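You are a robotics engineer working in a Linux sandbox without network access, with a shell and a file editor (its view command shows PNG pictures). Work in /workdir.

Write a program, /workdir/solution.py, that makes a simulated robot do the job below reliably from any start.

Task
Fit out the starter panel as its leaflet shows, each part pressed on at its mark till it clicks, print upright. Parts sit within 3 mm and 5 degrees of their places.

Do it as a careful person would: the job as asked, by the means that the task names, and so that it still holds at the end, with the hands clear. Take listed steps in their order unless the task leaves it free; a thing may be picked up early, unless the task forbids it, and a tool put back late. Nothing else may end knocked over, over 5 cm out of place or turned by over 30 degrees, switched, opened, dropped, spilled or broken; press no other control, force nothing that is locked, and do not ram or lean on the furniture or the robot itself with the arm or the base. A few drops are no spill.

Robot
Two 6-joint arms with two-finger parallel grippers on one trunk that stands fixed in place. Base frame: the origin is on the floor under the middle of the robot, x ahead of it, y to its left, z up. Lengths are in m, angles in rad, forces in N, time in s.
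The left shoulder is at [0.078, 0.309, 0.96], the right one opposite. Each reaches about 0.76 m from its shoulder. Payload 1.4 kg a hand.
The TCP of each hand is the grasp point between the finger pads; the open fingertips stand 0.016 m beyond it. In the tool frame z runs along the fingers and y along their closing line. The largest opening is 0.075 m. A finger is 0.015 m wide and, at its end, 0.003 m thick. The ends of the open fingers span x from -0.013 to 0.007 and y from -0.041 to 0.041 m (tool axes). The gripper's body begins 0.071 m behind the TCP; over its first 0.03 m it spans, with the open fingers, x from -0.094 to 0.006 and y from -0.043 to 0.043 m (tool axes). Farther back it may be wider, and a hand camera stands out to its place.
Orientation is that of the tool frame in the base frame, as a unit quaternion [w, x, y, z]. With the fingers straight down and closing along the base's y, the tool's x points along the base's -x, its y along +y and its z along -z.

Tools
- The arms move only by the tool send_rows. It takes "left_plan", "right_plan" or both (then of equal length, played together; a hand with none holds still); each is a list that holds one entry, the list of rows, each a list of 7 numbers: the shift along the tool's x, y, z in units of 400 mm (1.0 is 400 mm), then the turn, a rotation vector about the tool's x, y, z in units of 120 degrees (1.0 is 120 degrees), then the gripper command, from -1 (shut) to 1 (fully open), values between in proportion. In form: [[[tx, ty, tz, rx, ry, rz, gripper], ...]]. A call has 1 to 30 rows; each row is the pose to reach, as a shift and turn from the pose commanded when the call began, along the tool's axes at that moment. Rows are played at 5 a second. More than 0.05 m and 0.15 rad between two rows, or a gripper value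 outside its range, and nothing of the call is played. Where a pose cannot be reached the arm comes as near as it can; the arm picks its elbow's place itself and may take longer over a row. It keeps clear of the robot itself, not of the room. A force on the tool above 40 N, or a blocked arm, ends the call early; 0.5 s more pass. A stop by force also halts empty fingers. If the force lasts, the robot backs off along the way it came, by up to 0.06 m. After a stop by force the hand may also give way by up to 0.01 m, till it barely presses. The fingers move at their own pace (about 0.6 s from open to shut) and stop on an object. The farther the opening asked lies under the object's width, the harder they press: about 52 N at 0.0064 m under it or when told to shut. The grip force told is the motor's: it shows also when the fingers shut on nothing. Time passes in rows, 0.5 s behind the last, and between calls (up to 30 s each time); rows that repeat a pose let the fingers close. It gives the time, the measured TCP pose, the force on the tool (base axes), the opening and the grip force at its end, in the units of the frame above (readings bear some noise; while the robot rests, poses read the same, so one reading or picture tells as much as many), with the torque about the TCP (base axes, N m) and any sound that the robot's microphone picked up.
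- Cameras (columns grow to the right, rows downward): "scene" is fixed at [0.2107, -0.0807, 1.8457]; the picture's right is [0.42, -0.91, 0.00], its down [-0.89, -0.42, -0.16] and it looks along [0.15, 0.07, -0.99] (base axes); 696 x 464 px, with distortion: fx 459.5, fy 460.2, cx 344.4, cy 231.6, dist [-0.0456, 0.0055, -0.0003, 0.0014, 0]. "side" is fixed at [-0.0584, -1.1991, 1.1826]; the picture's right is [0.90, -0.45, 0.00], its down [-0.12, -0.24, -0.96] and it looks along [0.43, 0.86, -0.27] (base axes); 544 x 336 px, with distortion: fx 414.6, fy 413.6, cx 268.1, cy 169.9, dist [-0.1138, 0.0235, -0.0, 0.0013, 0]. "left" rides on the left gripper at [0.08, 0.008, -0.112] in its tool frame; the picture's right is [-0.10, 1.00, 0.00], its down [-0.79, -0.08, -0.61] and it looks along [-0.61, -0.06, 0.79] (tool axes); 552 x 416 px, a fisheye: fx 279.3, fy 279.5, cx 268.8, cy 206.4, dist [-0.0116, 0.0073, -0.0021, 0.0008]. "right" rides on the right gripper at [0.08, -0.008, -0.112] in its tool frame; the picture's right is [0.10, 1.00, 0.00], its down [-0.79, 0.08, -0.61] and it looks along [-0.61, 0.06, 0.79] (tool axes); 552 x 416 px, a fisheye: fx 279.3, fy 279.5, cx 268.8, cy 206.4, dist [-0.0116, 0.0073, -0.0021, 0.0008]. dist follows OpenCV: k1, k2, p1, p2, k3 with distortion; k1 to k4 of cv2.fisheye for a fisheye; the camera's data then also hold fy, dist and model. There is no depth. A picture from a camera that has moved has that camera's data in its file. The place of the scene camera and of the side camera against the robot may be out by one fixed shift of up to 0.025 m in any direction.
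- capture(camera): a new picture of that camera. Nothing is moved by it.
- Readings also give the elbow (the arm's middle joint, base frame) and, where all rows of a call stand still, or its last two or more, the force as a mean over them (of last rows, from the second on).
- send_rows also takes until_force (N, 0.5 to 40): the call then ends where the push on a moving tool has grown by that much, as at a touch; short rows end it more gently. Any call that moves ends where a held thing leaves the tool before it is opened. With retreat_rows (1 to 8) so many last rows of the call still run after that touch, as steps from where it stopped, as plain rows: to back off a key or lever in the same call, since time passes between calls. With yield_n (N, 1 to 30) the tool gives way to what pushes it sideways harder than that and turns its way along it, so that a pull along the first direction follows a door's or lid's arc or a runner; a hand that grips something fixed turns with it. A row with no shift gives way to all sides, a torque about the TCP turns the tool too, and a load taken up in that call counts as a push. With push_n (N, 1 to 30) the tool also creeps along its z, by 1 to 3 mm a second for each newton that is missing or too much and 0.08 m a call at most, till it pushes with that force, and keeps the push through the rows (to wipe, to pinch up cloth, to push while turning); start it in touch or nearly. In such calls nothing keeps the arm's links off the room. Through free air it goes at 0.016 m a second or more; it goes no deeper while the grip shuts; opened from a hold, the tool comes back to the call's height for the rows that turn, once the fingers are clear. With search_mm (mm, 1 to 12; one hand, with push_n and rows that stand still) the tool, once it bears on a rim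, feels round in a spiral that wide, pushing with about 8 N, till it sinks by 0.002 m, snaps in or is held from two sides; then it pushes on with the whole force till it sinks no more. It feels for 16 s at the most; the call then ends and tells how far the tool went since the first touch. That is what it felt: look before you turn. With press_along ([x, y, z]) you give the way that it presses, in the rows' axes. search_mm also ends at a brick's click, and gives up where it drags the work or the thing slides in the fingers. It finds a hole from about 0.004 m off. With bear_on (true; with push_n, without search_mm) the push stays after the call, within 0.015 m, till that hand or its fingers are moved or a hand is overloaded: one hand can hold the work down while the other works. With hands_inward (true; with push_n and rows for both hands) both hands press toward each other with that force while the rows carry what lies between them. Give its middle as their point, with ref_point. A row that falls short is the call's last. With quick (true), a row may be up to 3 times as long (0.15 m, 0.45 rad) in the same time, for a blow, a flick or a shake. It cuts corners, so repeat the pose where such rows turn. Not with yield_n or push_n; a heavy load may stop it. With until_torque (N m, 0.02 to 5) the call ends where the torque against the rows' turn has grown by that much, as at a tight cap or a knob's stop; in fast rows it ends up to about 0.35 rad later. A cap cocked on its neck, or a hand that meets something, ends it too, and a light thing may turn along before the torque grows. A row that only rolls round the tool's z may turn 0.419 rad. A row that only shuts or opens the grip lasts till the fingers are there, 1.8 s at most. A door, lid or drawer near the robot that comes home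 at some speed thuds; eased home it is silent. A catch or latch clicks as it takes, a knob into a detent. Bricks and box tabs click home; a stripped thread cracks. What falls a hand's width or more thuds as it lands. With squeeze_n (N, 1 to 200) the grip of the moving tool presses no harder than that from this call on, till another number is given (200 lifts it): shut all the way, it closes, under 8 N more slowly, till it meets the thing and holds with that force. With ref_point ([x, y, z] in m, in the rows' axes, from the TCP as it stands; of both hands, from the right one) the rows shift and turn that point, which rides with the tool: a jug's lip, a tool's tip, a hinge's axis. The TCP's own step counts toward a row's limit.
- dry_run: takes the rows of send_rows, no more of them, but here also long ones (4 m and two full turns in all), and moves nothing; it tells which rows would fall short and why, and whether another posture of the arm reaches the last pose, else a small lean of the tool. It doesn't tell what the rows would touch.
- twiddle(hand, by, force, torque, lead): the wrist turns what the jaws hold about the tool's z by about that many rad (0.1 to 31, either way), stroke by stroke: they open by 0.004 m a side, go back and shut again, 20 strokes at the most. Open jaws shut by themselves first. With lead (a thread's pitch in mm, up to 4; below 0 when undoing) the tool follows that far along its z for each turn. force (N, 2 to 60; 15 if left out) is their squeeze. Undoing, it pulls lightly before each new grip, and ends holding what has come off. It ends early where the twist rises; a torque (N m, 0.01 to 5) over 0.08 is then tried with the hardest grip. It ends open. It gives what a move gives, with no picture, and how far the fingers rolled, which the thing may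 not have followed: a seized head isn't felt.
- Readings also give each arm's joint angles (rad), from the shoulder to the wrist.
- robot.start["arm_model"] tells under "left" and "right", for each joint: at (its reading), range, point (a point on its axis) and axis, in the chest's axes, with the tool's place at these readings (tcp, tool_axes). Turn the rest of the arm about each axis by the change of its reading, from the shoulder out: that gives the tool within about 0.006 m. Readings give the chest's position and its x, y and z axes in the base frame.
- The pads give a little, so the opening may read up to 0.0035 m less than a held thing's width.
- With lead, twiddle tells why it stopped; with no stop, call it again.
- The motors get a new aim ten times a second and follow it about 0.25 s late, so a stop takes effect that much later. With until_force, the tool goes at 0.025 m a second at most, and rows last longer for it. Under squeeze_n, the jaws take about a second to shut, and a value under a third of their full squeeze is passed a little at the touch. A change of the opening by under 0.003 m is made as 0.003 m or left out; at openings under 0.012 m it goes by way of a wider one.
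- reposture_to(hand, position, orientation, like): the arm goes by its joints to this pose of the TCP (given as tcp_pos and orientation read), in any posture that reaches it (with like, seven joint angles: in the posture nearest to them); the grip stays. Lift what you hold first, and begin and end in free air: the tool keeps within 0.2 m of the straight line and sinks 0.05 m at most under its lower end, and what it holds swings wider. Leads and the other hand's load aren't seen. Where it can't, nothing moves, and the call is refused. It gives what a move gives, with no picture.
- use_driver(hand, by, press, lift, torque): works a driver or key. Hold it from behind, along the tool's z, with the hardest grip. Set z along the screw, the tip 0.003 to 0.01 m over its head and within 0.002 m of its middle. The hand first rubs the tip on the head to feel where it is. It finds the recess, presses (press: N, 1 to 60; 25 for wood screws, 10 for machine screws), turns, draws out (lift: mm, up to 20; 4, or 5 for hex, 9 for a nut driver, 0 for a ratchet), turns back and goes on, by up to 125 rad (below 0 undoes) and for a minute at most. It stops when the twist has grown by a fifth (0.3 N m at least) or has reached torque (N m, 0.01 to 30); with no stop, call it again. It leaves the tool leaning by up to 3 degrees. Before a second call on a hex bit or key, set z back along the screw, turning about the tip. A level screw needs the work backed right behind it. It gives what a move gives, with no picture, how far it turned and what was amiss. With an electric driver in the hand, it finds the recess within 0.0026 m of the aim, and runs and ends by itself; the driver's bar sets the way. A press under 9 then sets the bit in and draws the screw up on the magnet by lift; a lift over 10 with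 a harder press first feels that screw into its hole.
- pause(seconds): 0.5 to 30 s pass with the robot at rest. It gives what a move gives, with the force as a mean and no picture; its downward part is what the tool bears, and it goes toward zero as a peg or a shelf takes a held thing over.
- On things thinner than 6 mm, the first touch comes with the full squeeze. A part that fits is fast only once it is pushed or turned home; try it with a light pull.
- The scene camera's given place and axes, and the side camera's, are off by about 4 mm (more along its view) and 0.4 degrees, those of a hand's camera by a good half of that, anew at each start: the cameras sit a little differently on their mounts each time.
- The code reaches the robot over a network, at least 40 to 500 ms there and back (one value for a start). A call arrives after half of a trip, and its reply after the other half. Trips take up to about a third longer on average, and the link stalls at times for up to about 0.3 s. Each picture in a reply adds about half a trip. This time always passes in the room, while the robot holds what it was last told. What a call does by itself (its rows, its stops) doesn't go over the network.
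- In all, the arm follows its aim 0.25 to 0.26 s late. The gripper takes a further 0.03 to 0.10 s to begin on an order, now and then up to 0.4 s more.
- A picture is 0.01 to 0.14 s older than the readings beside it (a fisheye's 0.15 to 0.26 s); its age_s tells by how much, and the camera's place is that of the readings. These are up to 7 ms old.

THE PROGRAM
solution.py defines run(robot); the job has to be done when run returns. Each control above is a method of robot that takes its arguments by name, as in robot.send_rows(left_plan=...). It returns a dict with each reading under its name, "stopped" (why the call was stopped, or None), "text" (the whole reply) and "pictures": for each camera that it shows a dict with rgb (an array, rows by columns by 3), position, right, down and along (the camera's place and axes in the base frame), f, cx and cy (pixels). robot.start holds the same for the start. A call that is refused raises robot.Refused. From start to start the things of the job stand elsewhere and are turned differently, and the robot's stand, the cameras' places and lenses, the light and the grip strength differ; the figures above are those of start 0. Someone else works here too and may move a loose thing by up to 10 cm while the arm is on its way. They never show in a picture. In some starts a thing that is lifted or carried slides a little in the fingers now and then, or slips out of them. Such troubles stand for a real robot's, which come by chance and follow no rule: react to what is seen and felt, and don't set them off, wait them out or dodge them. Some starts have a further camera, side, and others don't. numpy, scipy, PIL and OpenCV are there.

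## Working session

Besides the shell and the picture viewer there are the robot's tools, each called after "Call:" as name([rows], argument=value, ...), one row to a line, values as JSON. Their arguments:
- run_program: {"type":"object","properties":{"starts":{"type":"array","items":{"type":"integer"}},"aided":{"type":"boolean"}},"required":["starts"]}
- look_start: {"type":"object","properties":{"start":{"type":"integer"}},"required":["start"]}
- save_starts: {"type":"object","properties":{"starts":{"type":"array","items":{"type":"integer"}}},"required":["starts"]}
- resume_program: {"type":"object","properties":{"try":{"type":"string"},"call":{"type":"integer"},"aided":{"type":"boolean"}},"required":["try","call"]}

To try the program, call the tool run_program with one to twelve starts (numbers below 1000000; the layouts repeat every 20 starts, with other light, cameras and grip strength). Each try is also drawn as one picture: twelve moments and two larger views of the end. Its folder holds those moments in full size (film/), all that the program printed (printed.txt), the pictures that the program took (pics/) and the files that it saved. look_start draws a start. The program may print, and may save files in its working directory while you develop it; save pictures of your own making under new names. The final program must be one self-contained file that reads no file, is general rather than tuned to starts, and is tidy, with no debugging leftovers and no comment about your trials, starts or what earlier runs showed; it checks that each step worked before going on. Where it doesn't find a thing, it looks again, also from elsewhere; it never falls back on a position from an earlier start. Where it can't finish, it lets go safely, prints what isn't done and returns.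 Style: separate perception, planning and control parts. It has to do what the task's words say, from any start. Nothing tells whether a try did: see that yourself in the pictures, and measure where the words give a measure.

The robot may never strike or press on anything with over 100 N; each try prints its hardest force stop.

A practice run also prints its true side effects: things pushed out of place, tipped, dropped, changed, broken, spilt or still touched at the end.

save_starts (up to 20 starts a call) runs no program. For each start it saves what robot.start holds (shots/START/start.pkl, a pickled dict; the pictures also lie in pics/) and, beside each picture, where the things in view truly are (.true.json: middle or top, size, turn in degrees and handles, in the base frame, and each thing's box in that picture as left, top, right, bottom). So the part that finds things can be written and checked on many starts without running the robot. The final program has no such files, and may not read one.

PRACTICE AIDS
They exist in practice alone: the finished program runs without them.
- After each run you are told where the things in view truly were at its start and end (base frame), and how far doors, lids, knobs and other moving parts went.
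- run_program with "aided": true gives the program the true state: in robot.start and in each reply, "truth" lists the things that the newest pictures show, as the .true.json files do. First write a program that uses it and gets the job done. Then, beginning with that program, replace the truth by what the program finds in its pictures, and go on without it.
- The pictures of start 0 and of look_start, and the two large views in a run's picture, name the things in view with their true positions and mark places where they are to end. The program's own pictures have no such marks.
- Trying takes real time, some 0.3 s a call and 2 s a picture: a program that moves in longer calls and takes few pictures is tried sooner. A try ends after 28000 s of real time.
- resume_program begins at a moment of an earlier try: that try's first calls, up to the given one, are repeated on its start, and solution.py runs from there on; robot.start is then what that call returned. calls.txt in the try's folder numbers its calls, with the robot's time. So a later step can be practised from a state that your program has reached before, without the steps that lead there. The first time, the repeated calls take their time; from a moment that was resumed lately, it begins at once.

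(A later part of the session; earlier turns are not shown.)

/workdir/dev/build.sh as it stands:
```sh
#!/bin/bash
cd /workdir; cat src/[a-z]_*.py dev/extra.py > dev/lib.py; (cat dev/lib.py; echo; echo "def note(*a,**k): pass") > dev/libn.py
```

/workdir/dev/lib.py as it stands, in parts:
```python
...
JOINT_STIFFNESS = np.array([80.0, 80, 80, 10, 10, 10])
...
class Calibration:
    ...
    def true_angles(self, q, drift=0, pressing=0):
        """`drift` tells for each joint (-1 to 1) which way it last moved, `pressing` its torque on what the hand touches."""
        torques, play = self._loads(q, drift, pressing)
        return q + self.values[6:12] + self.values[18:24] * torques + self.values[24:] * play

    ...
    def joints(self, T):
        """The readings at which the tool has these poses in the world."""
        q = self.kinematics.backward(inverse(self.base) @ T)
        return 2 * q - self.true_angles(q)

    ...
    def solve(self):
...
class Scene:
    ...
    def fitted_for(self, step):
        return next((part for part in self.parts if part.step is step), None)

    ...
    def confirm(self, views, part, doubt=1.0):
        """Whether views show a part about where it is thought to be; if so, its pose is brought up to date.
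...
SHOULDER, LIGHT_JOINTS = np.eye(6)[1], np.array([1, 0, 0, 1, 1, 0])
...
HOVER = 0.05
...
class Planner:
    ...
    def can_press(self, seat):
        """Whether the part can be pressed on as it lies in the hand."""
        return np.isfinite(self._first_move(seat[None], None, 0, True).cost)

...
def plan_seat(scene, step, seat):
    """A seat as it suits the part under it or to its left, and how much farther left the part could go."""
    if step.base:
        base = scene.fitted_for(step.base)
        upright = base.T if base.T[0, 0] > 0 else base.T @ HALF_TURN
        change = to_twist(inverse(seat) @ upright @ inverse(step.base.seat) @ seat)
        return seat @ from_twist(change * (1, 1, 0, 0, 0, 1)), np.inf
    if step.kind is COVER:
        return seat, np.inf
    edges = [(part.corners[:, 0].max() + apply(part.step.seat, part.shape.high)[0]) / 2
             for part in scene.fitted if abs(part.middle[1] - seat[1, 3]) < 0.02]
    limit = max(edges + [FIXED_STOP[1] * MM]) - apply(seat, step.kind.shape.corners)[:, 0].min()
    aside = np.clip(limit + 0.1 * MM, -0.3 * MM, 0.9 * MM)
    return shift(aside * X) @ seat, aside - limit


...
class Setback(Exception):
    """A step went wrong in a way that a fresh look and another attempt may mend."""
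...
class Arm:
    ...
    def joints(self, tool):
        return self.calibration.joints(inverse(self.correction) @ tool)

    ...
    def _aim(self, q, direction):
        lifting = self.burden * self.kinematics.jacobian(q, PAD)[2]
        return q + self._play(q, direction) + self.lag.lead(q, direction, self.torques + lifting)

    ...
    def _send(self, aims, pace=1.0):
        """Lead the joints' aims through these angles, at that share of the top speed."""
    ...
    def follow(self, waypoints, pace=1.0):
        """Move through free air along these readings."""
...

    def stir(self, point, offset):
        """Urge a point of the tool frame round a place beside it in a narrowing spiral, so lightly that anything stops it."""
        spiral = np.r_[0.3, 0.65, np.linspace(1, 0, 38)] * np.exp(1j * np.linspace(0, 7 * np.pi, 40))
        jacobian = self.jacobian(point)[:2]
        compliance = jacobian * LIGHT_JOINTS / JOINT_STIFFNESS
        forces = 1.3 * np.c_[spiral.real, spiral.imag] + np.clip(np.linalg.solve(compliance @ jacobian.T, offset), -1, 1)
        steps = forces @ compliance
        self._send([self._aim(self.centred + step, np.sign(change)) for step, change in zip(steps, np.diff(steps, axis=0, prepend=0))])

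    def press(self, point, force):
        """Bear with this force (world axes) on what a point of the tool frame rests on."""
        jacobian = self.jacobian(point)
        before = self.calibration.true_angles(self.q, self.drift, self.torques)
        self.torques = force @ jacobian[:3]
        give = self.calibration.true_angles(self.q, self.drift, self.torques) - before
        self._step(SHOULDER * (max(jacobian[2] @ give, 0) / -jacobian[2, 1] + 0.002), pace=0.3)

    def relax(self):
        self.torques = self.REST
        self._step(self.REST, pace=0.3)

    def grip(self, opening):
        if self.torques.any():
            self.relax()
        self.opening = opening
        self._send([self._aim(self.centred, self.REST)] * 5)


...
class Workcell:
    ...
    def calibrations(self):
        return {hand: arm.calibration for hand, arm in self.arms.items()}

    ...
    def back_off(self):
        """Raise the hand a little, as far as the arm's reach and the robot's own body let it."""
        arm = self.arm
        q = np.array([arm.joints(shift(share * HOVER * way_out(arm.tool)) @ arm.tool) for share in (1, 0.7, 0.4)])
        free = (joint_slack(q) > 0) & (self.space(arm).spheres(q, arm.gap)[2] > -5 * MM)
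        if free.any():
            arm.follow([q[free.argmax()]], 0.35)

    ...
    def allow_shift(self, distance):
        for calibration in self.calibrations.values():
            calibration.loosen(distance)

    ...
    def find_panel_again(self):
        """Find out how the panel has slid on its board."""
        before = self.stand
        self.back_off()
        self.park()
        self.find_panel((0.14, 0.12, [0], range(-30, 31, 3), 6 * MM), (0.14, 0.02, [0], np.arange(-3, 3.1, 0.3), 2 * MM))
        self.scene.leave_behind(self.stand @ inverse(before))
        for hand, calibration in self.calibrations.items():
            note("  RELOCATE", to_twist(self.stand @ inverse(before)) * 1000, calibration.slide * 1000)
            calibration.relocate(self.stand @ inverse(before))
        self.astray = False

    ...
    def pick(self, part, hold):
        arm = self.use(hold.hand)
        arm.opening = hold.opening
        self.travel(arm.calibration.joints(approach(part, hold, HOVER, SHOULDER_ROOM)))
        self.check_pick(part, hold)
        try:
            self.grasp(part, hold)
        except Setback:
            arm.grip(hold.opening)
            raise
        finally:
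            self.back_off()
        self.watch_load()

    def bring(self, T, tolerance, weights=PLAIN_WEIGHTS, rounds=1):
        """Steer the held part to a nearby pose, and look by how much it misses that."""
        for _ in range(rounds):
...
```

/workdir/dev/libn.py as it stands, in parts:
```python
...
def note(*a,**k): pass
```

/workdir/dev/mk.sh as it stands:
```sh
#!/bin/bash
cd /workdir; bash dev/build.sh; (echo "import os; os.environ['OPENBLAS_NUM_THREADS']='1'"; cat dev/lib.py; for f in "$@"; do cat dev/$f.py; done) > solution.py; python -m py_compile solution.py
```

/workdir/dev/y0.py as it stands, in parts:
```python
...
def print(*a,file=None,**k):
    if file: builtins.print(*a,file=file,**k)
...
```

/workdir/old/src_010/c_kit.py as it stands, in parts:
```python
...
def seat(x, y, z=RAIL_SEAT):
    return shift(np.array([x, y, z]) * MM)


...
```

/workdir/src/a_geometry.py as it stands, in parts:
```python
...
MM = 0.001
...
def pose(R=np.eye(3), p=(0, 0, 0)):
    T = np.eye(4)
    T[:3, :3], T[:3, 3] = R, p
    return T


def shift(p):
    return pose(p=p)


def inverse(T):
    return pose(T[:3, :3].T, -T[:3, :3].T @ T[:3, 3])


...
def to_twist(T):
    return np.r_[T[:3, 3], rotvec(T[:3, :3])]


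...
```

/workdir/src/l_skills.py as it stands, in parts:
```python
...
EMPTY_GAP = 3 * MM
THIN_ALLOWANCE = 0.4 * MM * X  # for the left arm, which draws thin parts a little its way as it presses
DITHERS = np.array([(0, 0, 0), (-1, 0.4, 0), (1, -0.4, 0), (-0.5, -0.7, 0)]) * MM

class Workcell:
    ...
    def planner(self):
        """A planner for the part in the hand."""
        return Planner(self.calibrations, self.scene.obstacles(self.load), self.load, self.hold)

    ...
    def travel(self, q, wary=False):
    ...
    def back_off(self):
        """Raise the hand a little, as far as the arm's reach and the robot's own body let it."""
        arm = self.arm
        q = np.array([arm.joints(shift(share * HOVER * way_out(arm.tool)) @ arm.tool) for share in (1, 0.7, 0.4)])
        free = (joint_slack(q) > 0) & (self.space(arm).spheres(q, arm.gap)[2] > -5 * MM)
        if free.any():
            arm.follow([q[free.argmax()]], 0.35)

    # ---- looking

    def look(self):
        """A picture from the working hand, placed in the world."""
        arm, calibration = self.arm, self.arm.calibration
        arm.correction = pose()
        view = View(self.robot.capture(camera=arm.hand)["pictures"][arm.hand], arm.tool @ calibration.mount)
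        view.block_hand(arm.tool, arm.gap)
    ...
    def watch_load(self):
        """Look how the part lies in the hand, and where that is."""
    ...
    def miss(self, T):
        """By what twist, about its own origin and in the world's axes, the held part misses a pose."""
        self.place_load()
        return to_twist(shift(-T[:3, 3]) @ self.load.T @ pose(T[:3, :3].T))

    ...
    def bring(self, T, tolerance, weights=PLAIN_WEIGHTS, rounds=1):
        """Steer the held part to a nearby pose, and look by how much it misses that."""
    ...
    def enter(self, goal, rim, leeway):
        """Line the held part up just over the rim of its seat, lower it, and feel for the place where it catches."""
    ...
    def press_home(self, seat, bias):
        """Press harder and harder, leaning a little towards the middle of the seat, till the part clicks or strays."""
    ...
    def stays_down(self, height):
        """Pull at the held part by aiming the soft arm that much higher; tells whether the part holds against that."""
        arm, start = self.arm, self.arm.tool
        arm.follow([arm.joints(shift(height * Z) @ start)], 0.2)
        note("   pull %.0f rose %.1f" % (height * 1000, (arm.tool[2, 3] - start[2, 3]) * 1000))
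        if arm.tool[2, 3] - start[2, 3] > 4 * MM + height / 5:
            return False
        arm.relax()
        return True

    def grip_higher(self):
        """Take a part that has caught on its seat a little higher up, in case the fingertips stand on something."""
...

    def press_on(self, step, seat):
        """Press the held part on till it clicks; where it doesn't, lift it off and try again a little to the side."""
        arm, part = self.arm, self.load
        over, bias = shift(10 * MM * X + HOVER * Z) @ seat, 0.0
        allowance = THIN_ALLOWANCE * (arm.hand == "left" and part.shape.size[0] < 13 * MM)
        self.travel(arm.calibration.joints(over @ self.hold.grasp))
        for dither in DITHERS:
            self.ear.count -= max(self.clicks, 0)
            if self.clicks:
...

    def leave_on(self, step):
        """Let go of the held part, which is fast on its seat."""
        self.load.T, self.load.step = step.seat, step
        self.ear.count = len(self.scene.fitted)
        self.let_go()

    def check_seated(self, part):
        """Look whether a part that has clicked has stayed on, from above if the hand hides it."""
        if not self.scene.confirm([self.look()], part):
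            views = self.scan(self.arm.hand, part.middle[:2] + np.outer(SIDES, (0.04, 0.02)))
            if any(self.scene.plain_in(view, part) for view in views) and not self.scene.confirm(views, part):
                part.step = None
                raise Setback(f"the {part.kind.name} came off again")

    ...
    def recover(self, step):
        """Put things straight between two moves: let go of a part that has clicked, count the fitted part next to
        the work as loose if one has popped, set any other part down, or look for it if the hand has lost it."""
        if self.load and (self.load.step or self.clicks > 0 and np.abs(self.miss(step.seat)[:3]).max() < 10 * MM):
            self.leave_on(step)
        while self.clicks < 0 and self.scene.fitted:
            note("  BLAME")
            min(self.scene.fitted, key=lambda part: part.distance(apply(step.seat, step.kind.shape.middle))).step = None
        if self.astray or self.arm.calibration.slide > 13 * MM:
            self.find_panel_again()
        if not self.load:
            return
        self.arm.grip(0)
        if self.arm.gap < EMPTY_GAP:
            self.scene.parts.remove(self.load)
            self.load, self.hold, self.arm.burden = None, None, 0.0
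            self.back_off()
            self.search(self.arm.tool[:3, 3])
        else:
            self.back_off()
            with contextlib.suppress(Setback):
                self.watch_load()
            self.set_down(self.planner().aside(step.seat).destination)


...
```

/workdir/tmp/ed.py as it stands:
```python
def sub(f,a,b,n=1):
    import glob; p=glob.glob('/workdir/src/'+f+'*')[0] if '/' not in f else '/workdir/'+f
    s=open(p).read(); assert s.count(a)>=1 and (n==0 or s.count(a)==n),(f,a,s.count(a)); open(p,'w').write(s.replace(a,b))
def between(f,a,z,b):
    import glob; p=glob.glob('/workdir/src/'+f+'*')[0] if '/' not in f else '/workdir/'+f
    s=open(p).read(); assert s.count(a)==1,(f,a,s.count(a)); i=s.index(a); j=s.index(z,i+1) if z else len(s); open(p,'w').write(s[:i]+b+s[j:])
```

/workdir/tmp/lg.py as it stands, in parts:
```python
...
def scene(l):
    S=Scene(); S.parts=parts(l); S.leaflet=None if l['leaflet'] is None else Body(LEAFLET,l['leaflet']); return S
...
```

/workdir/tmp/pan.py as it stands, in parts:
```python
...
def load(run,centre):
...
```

```bash
cd /workdir/tmp && cp -r ../src ../old/src_026 && cat > x3.py <<'E'
from ed import *
between('k_','    def stir(self','    def relax(self','''    def stir(self, point, offset):
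        """Urge a point of the tool frame round a place beside it in a narrowing spiral, so lightly that anything stops it."""
        spiral = np.r_[0.3, 0.65, np.linspace(1, 0, 38)] * np.exp(1j * np.linspace(0, 7 * np.pi, 40))
        jacobian = self.jacobian(point)[:2]
        compliance = jacobian * LIGHT_JOINTS / JOINT_STIFFNESS
        forces = 1.3 * np.c_[spiral.real, spiral.imag] + np.clip(np.linalg.solve(compliance @ jacobian.T, offset), -1, 1)
        steps = forces @ compliance
        directions = np.sign(np.diff(steps, axis=0, prepend=0)) * np.minimum(np.linspace(5, 0, 40), 1)[:, None]
        self._send([self._aim(self.centred + step, direction) for step, direction in zip(steps, directions)])

    def press(self, point, force):
        """Bear with this force (world axes) on what a point of the tool frame rests on.  The shoulder sinks first,
        so that friction keeps the point in place while the other joints take up their play."""
        jacobian, start = self.jacobian(point), self.centred + 0.012 * SHOULDER * (not self.torques.any())
        aims = [] if self.torques.any() else [self._aim(start, SHOULDER)] * 3
        before = self.calibration.true_angles(self.q, self.drift, self.torques)
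        self.torques = force @ jacobian[:3]
        give = self.calibration.true_angles(self.q, self.drift, self.torques) - before
        sink = max(jacobian[2] @ give, 0) / -jacobian[2, 1] + 0.002
        self._send(aims + [self._aim(start + sink * SHOULDER, SHOULDER)] * 2, 0.3)
        note(nudge=(self.hand, start, start + sink * SHOULDER, self.aim, self.centred))

''')
sub('i_','''for part in scene.fitted if abs(part.middle[1] - seat[1, 3]) < 0.02]''','''for part in scene.fitted if abs(part.middle[1] - seat[1, 3]) < 0.02 and part.middle[0] < seat[0, 3]]''')
sub('l_','''THIN_ALLOWANCE = 0.4 * MM * X  # for the left arm, which draws thin parts a little its way as it presses
''','')
sub('l_','''        if free.any():
            arm.follow([q[free.argmax()]], 0.35)
''','''        if free.any():
            self.lift(q[free.argmax()], 0.35)

    def lift(self, q, pace):
        """Raise the hand to these readings.  If it holds a part, a pop on the way is that part's own."""
        count = min(self.ear.count, len(self.scene.fitted))
        self.arm.follow([q], pace)
        if self.load:
            self.ear.count = max(self.ear.count, count)
''')
sub('l_','''        arm.follow([arm.joints(shift(height * Z) @ start)], 0.2)
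''','''        self.lift(arm.joints(shift(height * Z) @ start), 0.2)
''')
between('l_','    def press_on(self','    def leave_on(self','''    def proves_fast(self, seat, bias=0.0):
        """Whether the held part has clicked on, or does so from a higher grip.  One that has only caught on its seat
        would drag the panel along, so it is pulled straight off."""
        if self.clicks > 0:
            return True
        if self.stays_down(15 * MM):
            if self.clicks <= 0:
                self.grip_higher()
                self.press_home(seat, bias)
            if self.clicks > 0 or self.stays_down(HOVER):
                return True
        self.ear.count -= max(self.clicks, 0)
        return False

    def press_on(self, step, seat):
        """Press the held part on till it clicks; where it doesn't, lift it off and try again a little to the side."""
        arm, part = self.arm, self.load
        over, bias = shift(10 * MM * X + HOVER * Z) @ seat, 0.0
        self.travel(arm.calibration.joints(over @ self.hold.grasp))
        for dither in DITHERS:
            self.ear.count -= max(self.clicks, 0)
            if self.clicks:
                raise Setback("a fitted part has come off")
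            view = self.watch_load()
            if not self.planner().can_press(seat):
                raise Setback(f"the {part.kind.name} has slid in the fingers")
            if step.base:
                self.scene.confirm([view], self.scene.fitted_for(step.base), 0.3)
            goal, leeway = plan_seat(self.scene, step, seat)
            middle = goal if step.base else seat
            note("   goal", to_twist(inverse(seat) @ goal) * 1000, "leeway %.1f" % (leeway * 1000), goal=(goal, step.rim))
            self.bring(shift(4 * MM * X + (step.rim + 8 * MM) * Z) @ goal, 3 * MM)
            self.enter(shift(dither) @ goal, step.rim, leeway)
            self.press_home(middle, bias)
            if self.clicks <= 0:
                self.look()
                note("   stuck", self.miss(goal) * 1000, "bias %.1f" % bias)
                if self.miss(goal)[2] < step.rim - 2.5 * MM:
                    bias = np.clip(bias - 1500 * self.miss(goal)[0], -4, 2)
            if self.proves_fast(middle, bias):
                self.leave_on(step)
                self.check_seated(part)
                note("   SEATED", part.kind.name, to_twist(shift(-seat[:3, 3]) @ part.T @ pose(seat[:3, :3].T)) * 1000)
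                return
            self.lift(arm.joints(over @ self.hold.grasp), 0.35)
        raise Setback(f"the {part.kind.name} didn't click")

''')
sub('l_','''        """Let go of the held part, which is fast on its seat."""
''','''        """Let go of the held part, which is fast on its seat."""
        if self.clicks <= 0 and not self.load.step:
            print(f"The {step.kind.name} holds against a hard pull, though no click was heard.")
            note("  SILENT")
''')
sub('l_','''(self.load.step or self.clicks > 0 and np.abs(self.miss(step.seat)[:3]).max() < 10 * MM):''','''(self.load.step or np.abs(self.miss(step.seat)[:3]).max() < 10 * MM and self.proves_fast(step.seat)):''')
E
python x3.py; grep -n "def miss" -A6 ../src/l_skills.py; cat ../src/a_geometry.py
```

```text
205:    def miss(self, T):
206-        """By what twist, about its own origin and in the world's axes, the held part misses a pose."""
207-        self.place_load()
208-        return to_twist(shift(-T[:3, 3]) @ self.load.T @ pose(T[:3, :3].T))
209-
210-    # ---- handling
211-
"""Fits out the starter panel as its leaflet shows.

Perception finds the panel, learns from it how far the arms' readings are out, and finds the parts by fitting box
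models to the hand cameras' pictures.  Planning chooses a hand and a grasp for each part, and where to set it down
first if it has to be stood up, turned or handed over.  Control steers the soft arms by sight, presses each part
on till it is heard to click, and looks again after anything that goes wrong.
"""

import collections
import contextlib
import copy
import functools
import itertools
import re

import cv2
import numpy as np
from scipy.spatial.transform import Rotation

MM = 0.001
HANDS = ("left", "right")
X, Y, Z = np.eye(3)


# =============================================================================
# Geometry.  Poses are 4 x 4 matrices; a twist is (shift, rotation vector).
# =============================================================================

def turn(vector):
    return cv2.Rodrigues(np.asarray(vector, float))[0]


def about(axis, degrees):
    return turn(np.asarray(axis) * np.radians(degrees))


def rotvec(R):
    return Rotation.from_matrix(R).as_rotvec()


def pose(R=np.eye(3), p=(0, 0, 0)):
    T = np.eye(4)
    T[:3, :3], T[:3, 3] = R, p
    return T


def shift(p):
    return pose(p=p)


def inverse(T):
    return pose(T[:3, :3].T, -T[:3, :3].T @ T[:3, 3])


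def apply(T, points):
    return np.asarray(points) @ T[:3, :3].T + T[:3, 3]


def from_twist(twist):
    return pose(turn(twist[3:]), twist[:3])


def to_twist(T):
    return np.r_[T[:3, 3], rotvec(T[:3, :3])]


def unit(v):
    return v / (np.linalg.norm(v, axis=-1, keepdims=True) + 1e-12)
```

```bash
cd /workdir/tmp && cat > x3.py <<'E'
from ed import *
sub('l_','''        finally:
            self.back_off()
        self.watch_load()
''','''        finally:
            self.back_off()
        self.watch_load()
        if np.abs(self.miss(part.visited[-1])[:3]).max() < 8 * MM:
            raise Setback(f"the {part.kind.name} doesn't come up")
''')
E
python x3.py; cd ..; python dev/final.py; bash dev/mk.sh y0
```

```text
unused ['_', 'run']
undefined set()
 local unused find_panel_again {'hand'}
2439 lines; longest 141 ; >120: 41
```

```bash
cd /workdir/tmp && cat > x3.py <<'E'
from ed import *
sub('l_','''        for hand, calibration in self.calibrations.items():
            note("  RELOCATE"''','''        for calibration in self.calibrations.values():
            note("  RELOCATE"''')
E
python x3.py; cd ..; python dev/final.py; bash dev/mk.sh y0
```

```text
unused ['_', 'run']
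undefined set()
2439 lines; longest 141 ; >120: 41
```

Call:
run_program(starts=[140,155,156,160,175,176,145,150,153,158,166,163], aided=true)

```text
start 140: the program ran to its end; ended at 2397 s after 1423 calls; force stops 0; side effects: none; picture: runs/027_start140/film.png
truly, at the start (base frame, m): wide breaker middle [0.648, 0.147, 0.752], turned 0.0 degrees; narrow breaker middle [0.558, 0.275, 0.766], turned -90.0 degrees; narrow breaker middle [0.438, 0.275, 0.766], turned -90.0 degrees; blue timer middle [0.558, 0.218, 0.764], turned -90.0 degrees; relay socket middle [0.417, 0.317, 0.744], turned 99.0 degrees; end stop middle [0.441, -0.429, 0.732], turned -90.0 degrees; rail contactor middle [0.438, 0.135, 0.768], turned -90.0 degrees; overload relay middle [0.573, -0.23, 0.765], turned -90.0 degrees; grey terminal middle [0.325, -0.218, 0.735], turned 109.0 degrees; grey terminal middle [0.492, -0.205, 0.735], turned 113.0 degrees; grey terminal middle [0.414, -0.208, 0.735], turned 19.0 degrees; blue terminal middle [0.355, -0.363, 0.735], turned 0.0 degrees; green terminal middle [0.347, -0.292, 0.735], turned 0.0 degrees; end stop middle [0.398, -0.315, 0.745], turned -90.0 degrees; orange relay middle [0.611, -0.31, 0.739], turned -18.0 degrees; black contact block middle [0.523, -0.463, 0.736], turned -7.0 degrees
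truly, at the end (base frame, m): wide breaker middle [0.565, 0.009, 0.774], turned -90.0 degrees; narrow breaker middle [0.565, -0.045, 0.774], turned -90.0 degrees; narrow breaker middle [0.565, -0.027, 0.774], turned -90.0 degrees; blue timer middle [0.565, -0.066, 0.772], turned -90.0 degrees; relay socket middle [0.564, -0.091, 0.752], turned 90.0 degrees; end stop middle [0.421, -0.124, 0.754], turned 90.0 degrees; rail contactor middle [0.42, 0.012, 0.776], turned -90.0 degrees; overload relay middle [0.42, -0.033, 0.773], turned -90.0 degrees; grey terminal middle [0.42, -0.087, 0.758], turned -90.0 degrees; grey terminal middle [0.42, -0.063, 0.758], turned -90.0 degrees; grey terminal middle [0.42, -0.075, 0.758], turned -90.0 degrees; blue terminal middle [0.42, -0.1, 0.758], turned 91.0 degrees; green terminal middle [0.42, -0.112, 0.758], turned 90.0 degrees; end stop middle [0.565, -0.11, 0.754], turned -90.0 degrees; orange relay middle [0.564, -0.091, 0.781], turned -90.0 degrees; black contact block middle [0.42, 0.012, 0.827], turned 90.0 degrees
3.......11..1.... 1423 calls 63 min

start 155: the program ran to its end; ended at 2428 s after 1245 calls; force stops 0; side effects: none; picture: runs/027_start155/film.png
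truly, at the start (base frame, m): wide breaker middle [0.646, 0.25, 0.753], turned 0.0 degrees; narrow breaker middle [0.558, 0.325, 0.766], turned -90.0 degrees; narrow breaker middle [0.438, 0.325, 0.766], turned -90.0 degrees; blue timer middle [0.572, 0.4, 0.737], turned 90.0 degrees; relay socket middle [0.345, 0.369, 0.74], turned 176.0 degrees; end stop middle [0.372, -0.218, 0.734], turned 163.0 degrees; rail contactor middle [0.438, 0.185, 0.768], turned -90.0 degrees; overload relay middle [0.566, -0.411, 0.742], turned 115.0 degrees; grey terminal middle [0.428, -0.26, 0.735], turned 74.0 degrees; grey terminal middle [0.348, -0.302, 0.735], turned 44.0 degrees; grey terminal middle [0.398, -0.165, 0.75], turned -90.0 degrees; blue terminal middle [0.393, -0.385, 0.732], turned -90.0 degrees; green terminal middle [0.323, -0.242, 0.735], turned -155.0 degrees; end stop middle [0.332, -0.137, 0.734], turned -12.0 degrees; orange relay middle [0.598, -0.302, 0.739], turned 139.0 degrees; black contact block middle [0.604, -0.23, 0.745], turned -102.0 degrees
truly, at the end (base frame, m): wide breaker middle [0.565, 0.058, 0.774], turned -90.0 degrees; narrow breaker middle [0.565, 0.004, 0.774], turned -90.0 degrees; narrow breaker middle [0.565, 0.022, 0.774], turned -90.0 degrees; blue timer middle [0.565, -0.017, 0.772], turned -90.0 degrees; relay socket middle [0.565, -0.042, 0.752], turned 90.0 degrees; end stop middle [0.565, -0.061, 0.753], turned -90.0 degrees; rail contactor middle [0.421, 0.062, 0.776], turned -90.0 degrees; overload relay middle [0.421, 0.015, 0.773], turned -90.0 degrees; grey terminal middle [0.421, -0.025, 0.758], turned 90.0 degrees; grey terminal middle [0.421, -0.037, 0.758], turned 90.0 degrees; grey terminal middle [0.421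, -0.013, 0.758], turned 90.0 degrees; blue terminal middle [0.421, -0.05, 0.758], turned 91.0 degrees; green terminal middle [0.421, -0.062, 0.758], turned -90.0 degrees; end stop middle [0.421, -0.074, 0.753], turned -91.0 degrees; orange relay middle [0.565, -0.042, 0.781], turned -89.0 degrees; black contact block middle [0.422, 0.062, 0.827], turned -90.0 degrees
..1.1.........1.. 1245 calls 60 min

start 156: the program ran to its end; ended at 2450 s after 1284 calls; force stops 0; side effects: none; picture: runs/027_start156/film.png
truly, at the start (base frame, m): wide breaker middle [0.638, 0.187, 0.754], turned 0.0 degrees; narrow breaker middle [0.558, 0.325, 0.766], turned -90.0 degrees; narrow breaker middle [0.438, 0.325, 0.766], turned -90.0 degrees; blue timer middle [0.504, 0.383, 0.738], turned 90.0 degrees; relay socket middle [0.41, 0.404, 0.733], turned -78.0 degrees; end stop middle [0.398, -0.215, 0.745], turned -90.0 degrees; rail contactor middle [0.438, 0.185, 0.768], turned -90.0 degrees; overload relay middle [0.61, -0.229, 0.751], turned 9.0 degrees; grey terminal middle [0.398, -0.379, 0.733], turned -90.0 degrees; grey terminal middle [0.349, -0.307, 0.735], turned -39.0 degrees; grey terminal middle [0.341, -0.149, 0.735], turned 65.0 degrees; blue terminal middle [0.346, -0.234, 0.735], turned -173.0 degrees; green terminal middle [0.334, -0.098, 0.735], turned 4.0 degrees; end stop middle [0.48, -0.143, 0.734], turned 62.0 degrees; orange relay middle [0.604, -0.31, 0.739], turned 58.0 degrees; black contact block middle [0.523, -0.412, 0.736], turned -90.0 degrees
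truly, at the end (base frame, m): wide breaker middle [0.565, 0.058, 0.774], turned -90.0 degrees; narrow breaker middle [0.565, 0.021, 0.774], turned -90.0 degrees; narrow breaker middle [0.565, 0.003, 0.774], turned -90.0 degrees; blue timer middle [0.565, -0.017, 0.772], turned -90.0 degrees; relay socket middle [0.565, -0.042, 0.752], turned -90.0 degrees; end stop middle [0.565, -0.062, 0.753], turned -90.0 degrees; rail contactor middle [0.421, 0.062, 0.776], turned -90.0 degrees; overload relay middle [0.421, 0.017, 0.773], turned -90.0 degrees; grey terminal middle [0.421, -0.038, 0.758], turned 89.0 degrees; grey terminal middle [0.421, -0.024, 0.758], turned 89.0 degrees; grey terminal middle [0.421, -0.012, 0.758], turned 89.0 degrees; blue terminal middle [0.422, -0.05, 0.758], turned 89.0 degrees; green terminal middle [0.421, -0.064, 0.758], turned -91.0 degrees; end stop middle [0.421, -0.075, 0.753], turned 90.0 degrees; orange relay middle [0.565, -0.042, 0.781], turned -91.0 degrees; black contact block middle [0.421, 0.062, 0.827], turned 90.0 degrees
................. 1284 calls 58 min

start 160: the program ran to its end; ended at 2260 s after 1305 calls; force stops 0; side effects: none; picture: runs/027_start160/film.png
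truly, at the start (base frame, m): wide breaker middle [0.648, 0.148, 0.752], turned 0.0 degrees; narrow breaker middle [0.558, 0.275, 0.766], turned -90.0 degrees; narrow breaker middle [0.438, 0.275, 0.766], turned -90.0 degrees; blue timer middle [0.558, 0.218, 0.764], turned -90.0 degrees; relay socket middle [0.417, 0.317, 0.744], turned 99.0 degrees; end stop middle [0.441, -0.429, 0.732], turned -90.0 degrees; rail contactor middle [0.438, 0.135, 0.768], turned -90.0 degrees; overload relay middle [0.573, -0.23, 0.765], turned -90.0 degrees; grey terminal middle [0.326, -0.218, 0.735], turned 109.0 degrees; grey terminal middle [0.492, -0.204, 0.735], turned 113.0 degrees; grey terminal middle [0.414, -0.208, 0.735], turned 19.0 degrees; blue terminal middle [0.356, -0.362, 0.735], turned 0.0 degrees; green terminal middle [0.348, -0.291, 0.735], turned 0.0 degrees; end stop middle [0.398, -0.315, 0.745], turned -90.0 degrees; orange relay middle [0.611, -0.31, 0.739], turned -18.0 degrees; black contact block middle [0.523, -0.463, 0.736], turned -7.0 degrees
truly, at the end (base frame, m): wide breaker middle [0.565, 0.009, 0.774], turned -90.0 degrees; narrow breaker middle [0.565, -0.045, 0.774], turned -90.0 degrees; narrow breaker middle [0.566, -0.027, 0.774], turned -89.0 degrees; blue timer middle [0.565, -0.066, 0.772], turned -90.0 degrees; relay socket middle [0.565, -0.091, 0.752], turned 90.0 degrees; end stop middle [0.421, -0.124, 0.754], turned 89.0 degrees; rail contactor middle [0.422, 0.013, 0.776], turned -90.0 degrees; overload relay middle [0.421, -0.033, 0.773], turned -90.0 degrees; grey terminal middle [0.421, -0.088, 0.758], turned -90.0 degrees; grey terminal middle [0.422, -0.061, 0.758], turned 90.0 degrees; grey terminal middle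 [0.421, -0.076, 0.758], turned -90.0 degrees; blue terminal middle [0.421, -0.1, 0.758], turned 90.0 degrees; green terminal middle [0.421, -0.113, 0.758], turned 89.0 degrees; end stop middle [0.565, -0.11, 0.754], turned -90.0 degrees; orange relay middle [0.565, -0.091, 0.781], turned -90.0 degrees; black contact block middle [0.422, 0.013, 0.827], turned 90.0 degrees
1..1....2........ 1305 calls 57 min

start 175: the program ran to its end; ended at 2426 s after 1394 calls; force stops 0; side effects: none; picture: runs/027_start175/film.png
truly, at the start (base frame, m): wide breaker middle [0.646, 0.25, 0.753], turned 0.0 degrees; narrow breaker middle [0.558, 0.325, 0.766], turned -90.0 degrees; narrow breaker middle [0.438, 0.325, 0.766], turned -90.0 degrees; blue timer middle [0.572, 0.4, 0.737], turned 90.0 degrees; relay socket middle [0.345, 0.369, 0.74], turned 176.0 degrees; end stop middle [0.372, -0.218, 0.734], turned 163.0 degrees; rail contactor middle [0.438, 0.185, 0.768], turned -90.0 degrees; overload relay middle [0.566, -0.411, 0.742], turned 115.0 degrees; grey terminal middle [0.428, -0.26, 0.735], turned 74.0 degrees; grey terminal middle [0.348, -0.302, 0.735], turned 44.0 degrees; grey terminal middle [0.398, -0.165, 0.75], turned -90.0 degrees; blue terminal middle [0.393, -0.385, 0.732], turned -90.0 degrees; green terminal middle [0.323, -0.242, 0.735], turned -155.0 degrees; end stop middle [0.332, -0.137, 0.734], turned -12.0 degrees; orange relay middle [0.598, -0.302, 0.739], turned 139.0 degrees; black contact block middle [0.604, -0.23, 0.745], turned -102.0 degrees
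truly, at the end (base frame, m): wide breaker middle [0.565, 0.058, 0.774], turned -90.0 degrees; narrow breaker middle [0.565, 0.004, 0.774], turned -90.0 degrees; narrow breaker middle [0.566, 0.022, 0.774], turned -90.0 degrees; blue timer middle [0.566, -0.016, 0.772], turned -90.0 degrees; relay socket middle [0.565, -0.042, 0.752], turned 90.0 degrees; end stop middle [0.565, -0.061, 0.753], turned -90.0 degrees; rail contactor middle [0.421, 0.062, 0.776], turned -90.0 degrees; overload relay middle [0.421, 0.015, 0.773], turned -90.0 degrees; grey terminal middle [0.421, -0.025, 0.758], turned 90.0 degrees; grey terminal middle [0.421, -0.038, 0.758], turned 90.0 degrees; grey terminal middle [0.422, -0.013, 0.758], turned 90.0 degrees; blue terminal middle [0.421, -0.05, 0.758], turned 90.0 degrees; green terminal middle [0.421, -0.063, 0.758], turned 91.0 degrees; end stop middle [0.421, -0.075, 0.753], turned -90.0 degrees; orange relay middle [0.565, -0.042, 0.781], turned -90.0 degrees; black contact block middle [0.421, 0.062, 0.827], turned -90.0 degrees
..........1...3.. 1394 calls 60 min

start 176: the program ran to its end; ended at 2513 s after 1312 calls; force stops 0; side effects: none; picture: runs/027_start176/film.png
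truly, at the start (base frame, m): wide breaker middle [0.638, 0.187, 0.754], turned 0.0 degrees; narrow breaker middle [0.558, 0.325, 0.766], turned -90.0 degrees; narrow breaker middle [0.438, 0.325, 0.766], turned -90.0 degrees; blue timer middle [0.504, 0.383, 0.738], turned 90.0 degrees; relay socket middle [0.41, 0.404, 0.733], turned -78.0 degrees; end stop middle [0.398, -0.215, 0.745], turned -90.0 degrees; rail contactor middle [0.438, 0.185, 0.768], turned -90.0 degrees; overload relay middle [0.61, -0.229, 0.751], turned 9.0 degrees; grey terminal middle [0.398, -0.379, 0.733], turned -90.0 degrees; grey terminal middle [0.349, -0.307, 0.735], turned -39.0 degrees; grey terminal middle [0.341, -0.149, 0.735], turned 65.0 degrees; blue terminal middle [0.346, -0.234, 0.735], turned -173.0 degrees; green terminal middle [0.334, -0.098, 0.735], turned 4.0 degrees; end stop middle [0.48, -0.143, 0.734], turned 62.0 degrees; orange relay middle [0.604, -0.31, 0.739], turned 58.0 degrees; black contact block middle [0.523, -0.412, 0.736], turned -90.0 degrees
truly, at the end (base frame, m): wide breaker middle [0.565, 0.058, 0.774], turned -90.0 degrees; narrow breaker middle [0.565, 0.022, 0.774], turned -90.0 degrees; narrow breaker middle [0.565, 0.004, 0.774], turned -90.0 degrees; blue timer middle [0.565, -0.016, 0.772], turned -90.0 degrees; relay socket middle [0.565, -0.041, 0.752], turned -90.0 degrees; end stop middle [0.565, -0.06, 0.753], turned -90.0 degrees; rail contactor middle [0.421, 0.062, 0.776], turned -90.0 degrees; overload relay middle [0.422, 0.017, 0.774], turned -90.0 degrees; grey terminal middle [0.421, -0.037, 0.758], turned 90.0 degrees; grey terminal middle [0.421, -0.024, 0.758], turned 90.0 degrees; grey terminal middle [0.421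, -0.012, 0.758], turned 90.0 degrees; blue terminal middle [0.421, -0.049, 0.758], turned 90.0 degrees; green terminal middle [0.421, -0.063, 0.758], turned -90.0 degrees; end stop middle [0.421, -0.076, 0.755], turned 90.0 degrees; orange relay middle [0.565, -0.041, 0.781], turned -90.0 degrees; black contact block middle [0.422, 0.062, 0.827], turned 90.0 degrees
................. 1312 calls 59 min

start 145: the program ran to its end; ended at 2137 s after 1285 calls; force stops 0; side effects: none; picture: runs/027_start145/film.png
truly, at the start (base frame, m): wide breaker middle [0.608, 0.35, 0.752], turned 0.0 degrees; narrow breaker middle [0.508, 0.375, 0.766], turned -90.0 degrees; narrow breaker middle [0.388, 0.375, 0.766], turned -90.0 degrees; blue timer middle [0.432, 0.453, 0.736], turned 66.0 degrees; relay socket middle [0.388, 0.312, 0.744], turned -90.0 degrees; end stop middle [0.348, -0.165, 0.745], turned -90.0 degrees; rail contactor middle [0.388, 0.235, 0.768], turned -90.0 degrees; overload relay middle [0.564, -0.152, 0.751], turned -4.0 degrees; grey terminal middle [0.296, -0.103, 0.735], turned 32.0 degrees; grey terminal middle [0.407, -0.083, 0.735], turned 57.0 degrees; grey terminal middle [0.272, -0.166, 0.735], turned -165.0 degrees; blue terminal middle [0.367, -0.329, 0.733], turned -90.0 degrees; green terminal middle [0.292, -0.282, 0.735], turned -87.0 degrees; end stop middle [0.432, -0.213, 0.734], turned -101.0 degrees; orange relay middle [0.564, -0.28, 0.739], turned -179.0 degrees; black contact block middle [0.466, -0.334, 0.742], turned 162.0 degrees
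truly, at the end (base frame, m): wide breaker middle [0.515, 0.108, 0.774], turned -90.0 degrees; narrow breaker middle [0.515, 0.055, 0.774], turned -89.0 degrees; narrow breaker middle [0.515, 0.073, 0.774], turned -90.0 degrees; blue timer middle [0.515, 0.034, 0.772], turned -90.0 degrees; relay socket middle [0.515, 0.009, 0.752], turned 90.0 degrees; end stop middle [0.515, -0.01, 0.754], turned -90.0 degrees; rail contactor middle [0.371, 0.112, 0.776], turned -90.0 degrees; overload relay middle [0.372, 0.066, 0.774], turned -90.0 degrees; grey terminal middle [0.371, 0.037, 0.758], turned 90.0 degrees; grey terminal middle [0.371, 0.013, 0.758], turned -90.0 degrees; grey terminal middle [0.371, 0.025, 0.758], turned 90.0 degrees; blue terminal middle [0.371, 0.001, 0.758], turned 90.0 degrees; green terminal middle [0.371, -0.011, 0.758], turned -91.0 degrees; end stop middle [0.371, -0.023, 0.753], turned 90.0 degrees; orange relay middle [0.515, 0.009, 0.781], turned -91.0 degrees; black contact block middle [0.372, 0.112, 0.827], turned -90.0 degrees
.......1..12..... 1285 calls 56 min

start 150: the program ran to its end; ended at 1983 s after 1126 calls; force stops 0; side effects: none; picture: runs/027_start150/film.png
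truly, at the start (base frame, m): wide breaker middle [0.596, 0.143, 0.753], turned 0.0 degrees; narrow breaker middle [0.508, 0.275, 0.766], turned -90.0 degrees; narrow breaker middle [0.388, 0.275, 0.766], turned -90.0 degrees; blue timer middle [0.505, 0.332, 0.738], turned 90.0 degrees; relay socket middle [0.393, 0.351, 0.733], turned -115.0 degrees; end stop middle [0.319, -0.392, 0.734], turned 32.0 degrees; rail contactor middle [0.388, 0.135, 0.768], turned -90.0 degrees; overload relay middle [0.523, -0.23, 0.765], turned -90.0 degrees; grey terminal middle [0.433, -0.215, 0.75], turned -90.0 degrees; grey terminal middle [0.433, -0.315, 0.75], turned -90.0 degrees; grey terminal middle [0.304, -0.204, 0.735], turned 17.0 degrees; blue terminal middle [0.418, -0.434, 0.732], turned -90.0 degrees; green terminal middle [0.284, -0.006, 0.735], turned 117.0 degrees; end stop middle [0.29, -0.325, 0.734], turned -160.0 degrees; orange relay middle [0.531, -0.456, 0.73], turned -177.0 degrees; black contact block middle [0.561, -0.371, 0.745], turned -38.0 degrees
truly, at the end (base frame, m): wide breaker middle [0.515, 0.008, 0.774], turned -90.0 degrees; narrow breaker middle [0.515, -0.027, 0.774], turned -90.0 degrees; narrow breaker middle [0.515, -0.045, 0.774], turned -90.0 degrees; blue timer middle [0.516, -0.066, 0.772], turned -90.0 degrees; relay socket middle [0.515, -0.091, 0.752], turned 90.0 degrees; end stop middle [0.515, -0.11, 0.753], turned 89.0 degrees; rail contactor middle [0.371, 0.012, 0.776], turned -90.0 degrees; overload relay middle [0.371, -0.035, 0.773], turned -90.0 degrees; grey terminal middle [0.371, -0.075, 0.758], turned -91.0 degrees; grey terminal middle [0.371, -0.063, 0.758], turned -91.0 degrees; grey terminal middle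 [0.371, -0.088, 0.758], turned 90.0 degrees; blue terminal middle [0.371, -0.1, 0.758], turned -90.0 degrees; green terminal middle [0.371, -0.112, 0.758], turned 90.0 degrees; end stop middle [0.371, -0.124, 0.753], turned 90.0 degrees; orange relay middle [0.515, -0.091, 0.781], turned -90.0 degrees; black contact block middle [0.372, 0.012, 0.827], turned 90.0 degrees
................. 1126 calls 49 min

start 153: the program ran to its end; ended at 1992 s after 1171 calls; force stops 0; side effects: none; picture: runs/027_start153/film.png
truly, at the start (base frame, m): wide breaker middle [0.604, 0.205, 0.751], turned 0.0 degrees; narrow breaker middle [0.508, 0.275, 0.766], turned -90.0 degrees; narrow breaker middle [0.388, 0.275, 0.766], turned -90.0 degrees; blue timer middle [0.507, 0.351, 0.736], turned 88.0 degrees; relay socket middle [0.324, 0.337, 0.739], turned 84.0 degrees; end stop middle [0.283, -0.128, 0.734], turned -41.0 degrees; rail contactor middle [0.388, 0.135, 0.768], turned -90.0 degrees; overload relay middle [0.523, -0.23, 0.765], turned -90.0 degrees; grey terminal middle [0.289, -0.214, 0.735], turned 24.0 degrees; grey terminal middle [0.418, -0.201, 0.735], turned 154.0 degrees; grey terminal middle [0.348, -0.215, 0.75], turned -90.0 degrees; blue terminal middle [0.283, -0.386, 0.735], turned -167.0 degrees; green terminal middle [0.425, -0.435, 0.732], turned -90.0 degrees; end stop middle [0.29, -0.313, 0.734], turned -132.0 degrees; orange relay middle [0.527, -0.44, 0.73], turned -140.0 degrees; black contact block middle [0.569, -0.317, 0.745], turned -135.0 degrees
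truly, at the end (base frame, m): wide breaker middle [0.515, 0.008, 0.774], turned -90.0 degrees; narrow breaker middle [0.515, -0.046, 0.774], turned -90.0 degrees; narrow breaker middle [0.515, -0.028, 0.774], turned -89.0 degrees; blue timer middle [0.515, -0.066, 0.772], turned -90.0 degrees; relay socket middle [0.515, -0.091, 0.752], turned -90.0 degrees; end stop middle [0.371, -0.124, 0.753], turned 90.0 degrees; rail contactor middle [0.371, 0.012, 0.776], turned -90.0 degrees; overload relay middle [0.371, -0.034, 0.773], turned -90.0 degrees; grey terminal middle [0.371, -0.075, 0.758], turned 90.0 degrees; grey terminal middle [0.371, -0.088, 0.758], turned 91.0 degrees; grey terminal middle [0.371, -0.063, 0.758], turned 90.0 degrees; blue terminal middle [0.371, -0.1, 0.758], turned 90.0 degrees; green terminal middle [0.371, -0.112, 0.758], turned 90.0 degrees; end stop middle [0.515, -0.11, 0.753], turned -90.0 degrees; orange relay middle [0.515, -0.091, 0.781], turned 90.0 degrees; black contact block middle [0.372, 0.012, 0.827], turned -90.0 degrees
................. 1171 calls 51 min

start 158: the program ran to its end; ended at 2430 s after 1253 calls; force stops 0; side effects: none; picture: runs/027_start158/film.png
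truly, at the start (base frame, m): wide breaker middle [0.62, 0.213, 0.746], turned -97.0 degrees; narrow breaker middle [0.508, 0.275, 0.766], turned -90.0 degrees; narrow breaker middle [0.388, 0.275, 0.766], turned -90.0 degrees; blue timer middle [0.545, 0.357, 0.736], turned 93.0 degrees; relay socket middle [0.388, 0.212, 0.744], turned -90.0 degrees; end stop middle [0.33, -0.205, 0.734], turned 177.0 degrees; rail contactor middle [0.388, 0.135, 0.768], turned -90.0 degrees; overload relay middle [0.523, -0.23, 0.765], turned -90.0 degrees; grey terminal middle [0.294, -0.366, 0.735], turned -89.0 degrees; grey terminal middle [0.286, -0.078, 0.735], turned 12.0 degrees; grey terminal middle [0.283, -0.21, 0.735], turned -22.0 degrees; blue terminal middle [0.411, -0.219, 0.735], turned -37.0 degrees; green terminal middle [0.433, -0.265, 0.75], turned -90.0 degrees; end stop middle [0.396, -0.43, 0.732], turned -90.0 degrees; orange relay middle [0.489, -0.441, 0.735], turned -90.0 degrees; black contact block middle [0.544, -0.314, 0.745], turned 163.0 degrees
truly, at the end (base frame, m): wide breaker middle [0.515, 0.008, 0.774], turned -90.0 degrees; narrow breaker middle [0.515, -0.045, 0.774], turned -90.0 degrees; narrow breaker middle [0.515, -0.028, 0.774], turned -90.0 degrees; blue timer middle [0.515, -0.066, 0.772], turned -90.0 degrees; relay socket middle [0.515, -0.091, 0.752], turned -90.0 degrees; end stop middle [0.371, -0.125, 0.754], turned -90.0 degrees; rail contactor middle [0.371, 0.012, 0.776], turned -90.0 degrees; overload relay middle [0.372, -0.034, 0.773], turned -90.0 degrees; grey terminal middle [0.371, -0.063, 0.758], turned -90.0 degrees; grey terminal middle [0.371, -0.075, 0.758], turned -90.0 degrees; grey terminal middle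 [0.371, -0.088, 0.758], turned -90.0 degrees; blue terminal middle [0.371, -0.1, 0.758], turned -90.0 degrees; green terminal middle [0.371, -0.112, 0.758], turned -90.0 degrees; end stop middle [0.515, -0.11, 0.753], turned -90.0 degrees; orange relay middle [0.515, -0.091, 0.781], turned 90.0 degrees; black contact block middle [0.371, 0.012, 0.827], turned -91.0 degrees
3.11.........1... 1253 calls 59 min

start 166: the program ran to its end; ended at 2633 s after 1498 calls; force stops 0; side effects: none; picture: runs/027_start166/film.png
truly, at the start (base frame, m): wide breaker middle [0.583, 0.254, 0.755], turned 0.0 degrees; narrow breaker middle [0.508, 0.375, 0.766], turned -90.0 degrees; narrow breaker middle [0.388, 0.375, 0.766], turned -90.0 degrees; blue timer middle [0.459, 0.459, 0.735], turned 82.0 degrees; relay socket middle [0.388, 0.312, 0.744], turned -90.0 degrees; end stop middle [0.348, -0.165, 0.745], turned -90.0 degrees; rail contactor middle [0.388, 0.235, 0.768], turned -90.0 degrees; overload relay middle [0.523, -0.13, 0.765], turned -90.0 degrees; grey terminal middle [0.433, -0.115, 0.75], turned -90.0 degrees; grey terminal middle [0.433, -0.215, 0.75], turned -90.0 degrees; grey terminal middle [0.282, -0.142, 0.735], turned -136.0 degrees; blue terminal middle [0.283, -0.277, 0.735], turned -16.0 degrees; green terminal middle [0.433, -0.165, 0.75], turned -90.0 degrees; end stop middle [0.348, -0.215, 0.745], turned -90.0 degrees; orange relay middle [0.44, -0.329, 0.737], turned -90.0 degrees; black contact block middle [0.518, -0.372, 0.736], turned -158.0 degrees
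truly, at the end (base frame, m): wide breaker middle [0.515, 0.107, 0.774], turned -90.0 degrees; narrow breaker middle [0.515, 0.054, 0.774], turned -90.0 degrees; narrow breaker middle [0.515, 0.072, 0.774], turned -90.0 degrees; blue timer middle [0.515, 0.034, 0.772], turned -90.0 degrees; relay socket middle [0.515, 0.009, 0.752], turned 90.0 degrees; end stop middle [0.515, -0.01, 0.753], turned -90.0 degrees; rail contactor middle [0.371, 0.112, 0.776], turned -90.0 degrees; overload relay middle [0.371, 0.065, 0.773], turned -90.0 degrees; grey terminal middle [0.371, 0.037, 0.758], turned 90.0 degrees; grey terminal middle [0.371, 0.025, 0.758], turned 90.0 degrees; grey terminal middle [0.371, 0.013, 0.758], turned 90.0 degrees; blue terminal middle [0.371, 0.001, 0.758], turned 90.0 degrees; green terminal middle [0.371, -0.012, 0.758], turned -90.0 degrees; end stop middle [0.371, -0.023, 0.753], turned 90.0 degrees; orange relay middle [0.515, 0.008, 0.781], turned 91.0 degrees; black contact block middle [0.371, 0.112, 0.827], turned -90.0 degrees
...12..........2. 1498 calls 67 min

start 163: the program ran to its end; ended at 1903 s after 1130 calls; force stops 0; side effects: none; picture: runs/027_start163/film.png
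truly, at the start (base frame, m): wide breaker middle [0.553, 0.403, 0.752], turned 8.0 degrees; narrow breaker middle [0.458, 0.425, 0.766], turned -90.0 degrees; narrow breaker middle [0.338, 0.425, 0.766], turned -90.0 degrees; blue timer middle [0.454, 0.473, 0.74], turned 89.0 degrees; relay socket middle [0.338, 0.362, 0.744], turned -90.0 degrees; end stop middle [0.241, -0.233, 0.734], turned -145.0 degrees; rail contactor middle [0.338, 0.285, 0.768], turned -90.0 degrees; overload relay middle [0.473, -0.08, 0.765], turned -90.0 degrees; grey terminal middle [0.243, 0.005, 0.735], turned 20.0 degrees; grey terminal middle [0.37, -0.065, 0.735], turned -46.0 degrees; grey terminal middle [0.298, -0.065, 0.75], turned -90.0 degrees; blue terminal middle [0.315, -0.28, 0.733], turned -90.0 degrees; green terminal middle [0.226, 0.094, 0.735], turned 128.0 degrees; end stop middle [0.254, -0.168, 0.734], turned -87.0 degrees; orange relay middle [0.48, -0.167, 0.739], turned 165.0 degrees; black contact block middle [0.501, -0.291, 0.741], turned -45.0 degrees
truly, at the end (base frame, m): wide breaker middle [0.465, 0.158, 0.774], turned -90.0 degrees; narrow breaker middle [0.465, 0.123, 0.774], turned -90.0 degrees; narrow breaker middle [0.465, 0.105, 0.774], turned -90.0 degrees; blue timer middle [0.465, 0.085, 0.772], turned -90.0 degrees; relay socket middle [0.465, 0.059, 0.752], turned 90.0 degrees; end stop middle [0.321, 0.026, 0.753], turned -90.0 degrees; rail contactor middle [0.322, 0.162, 0.777], turned -90.0 degrees; overload relay middle [0.321, 0.116, 0.773], turned -90.0 degrees; grey terminal middle [0.321, 0.063, 0.758], turned -90.0 degrees; grey terminal middle [0.321, 0.075, 0.758], turned -90.0 degrees; grey terminal middle [0.321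, 0.087, 0.758], turned -90.0 degrees; blue terminal middle [0.321, 0.051, 0.758], turned -90.0 degrees; green terminal middle [0.321, 0.038, 0.758], turned 89.0 degrees; end stop middle [0.465, 0.039, 0.753], turned -90.0 degrees; orange relay middle [0.465, 0.059, 0.781], turned 90.0 degrees; black contact block middle [0.322, 0.162, 0.827], turned 90.0 degrees
1............11.. 1130 calls 48 min
```

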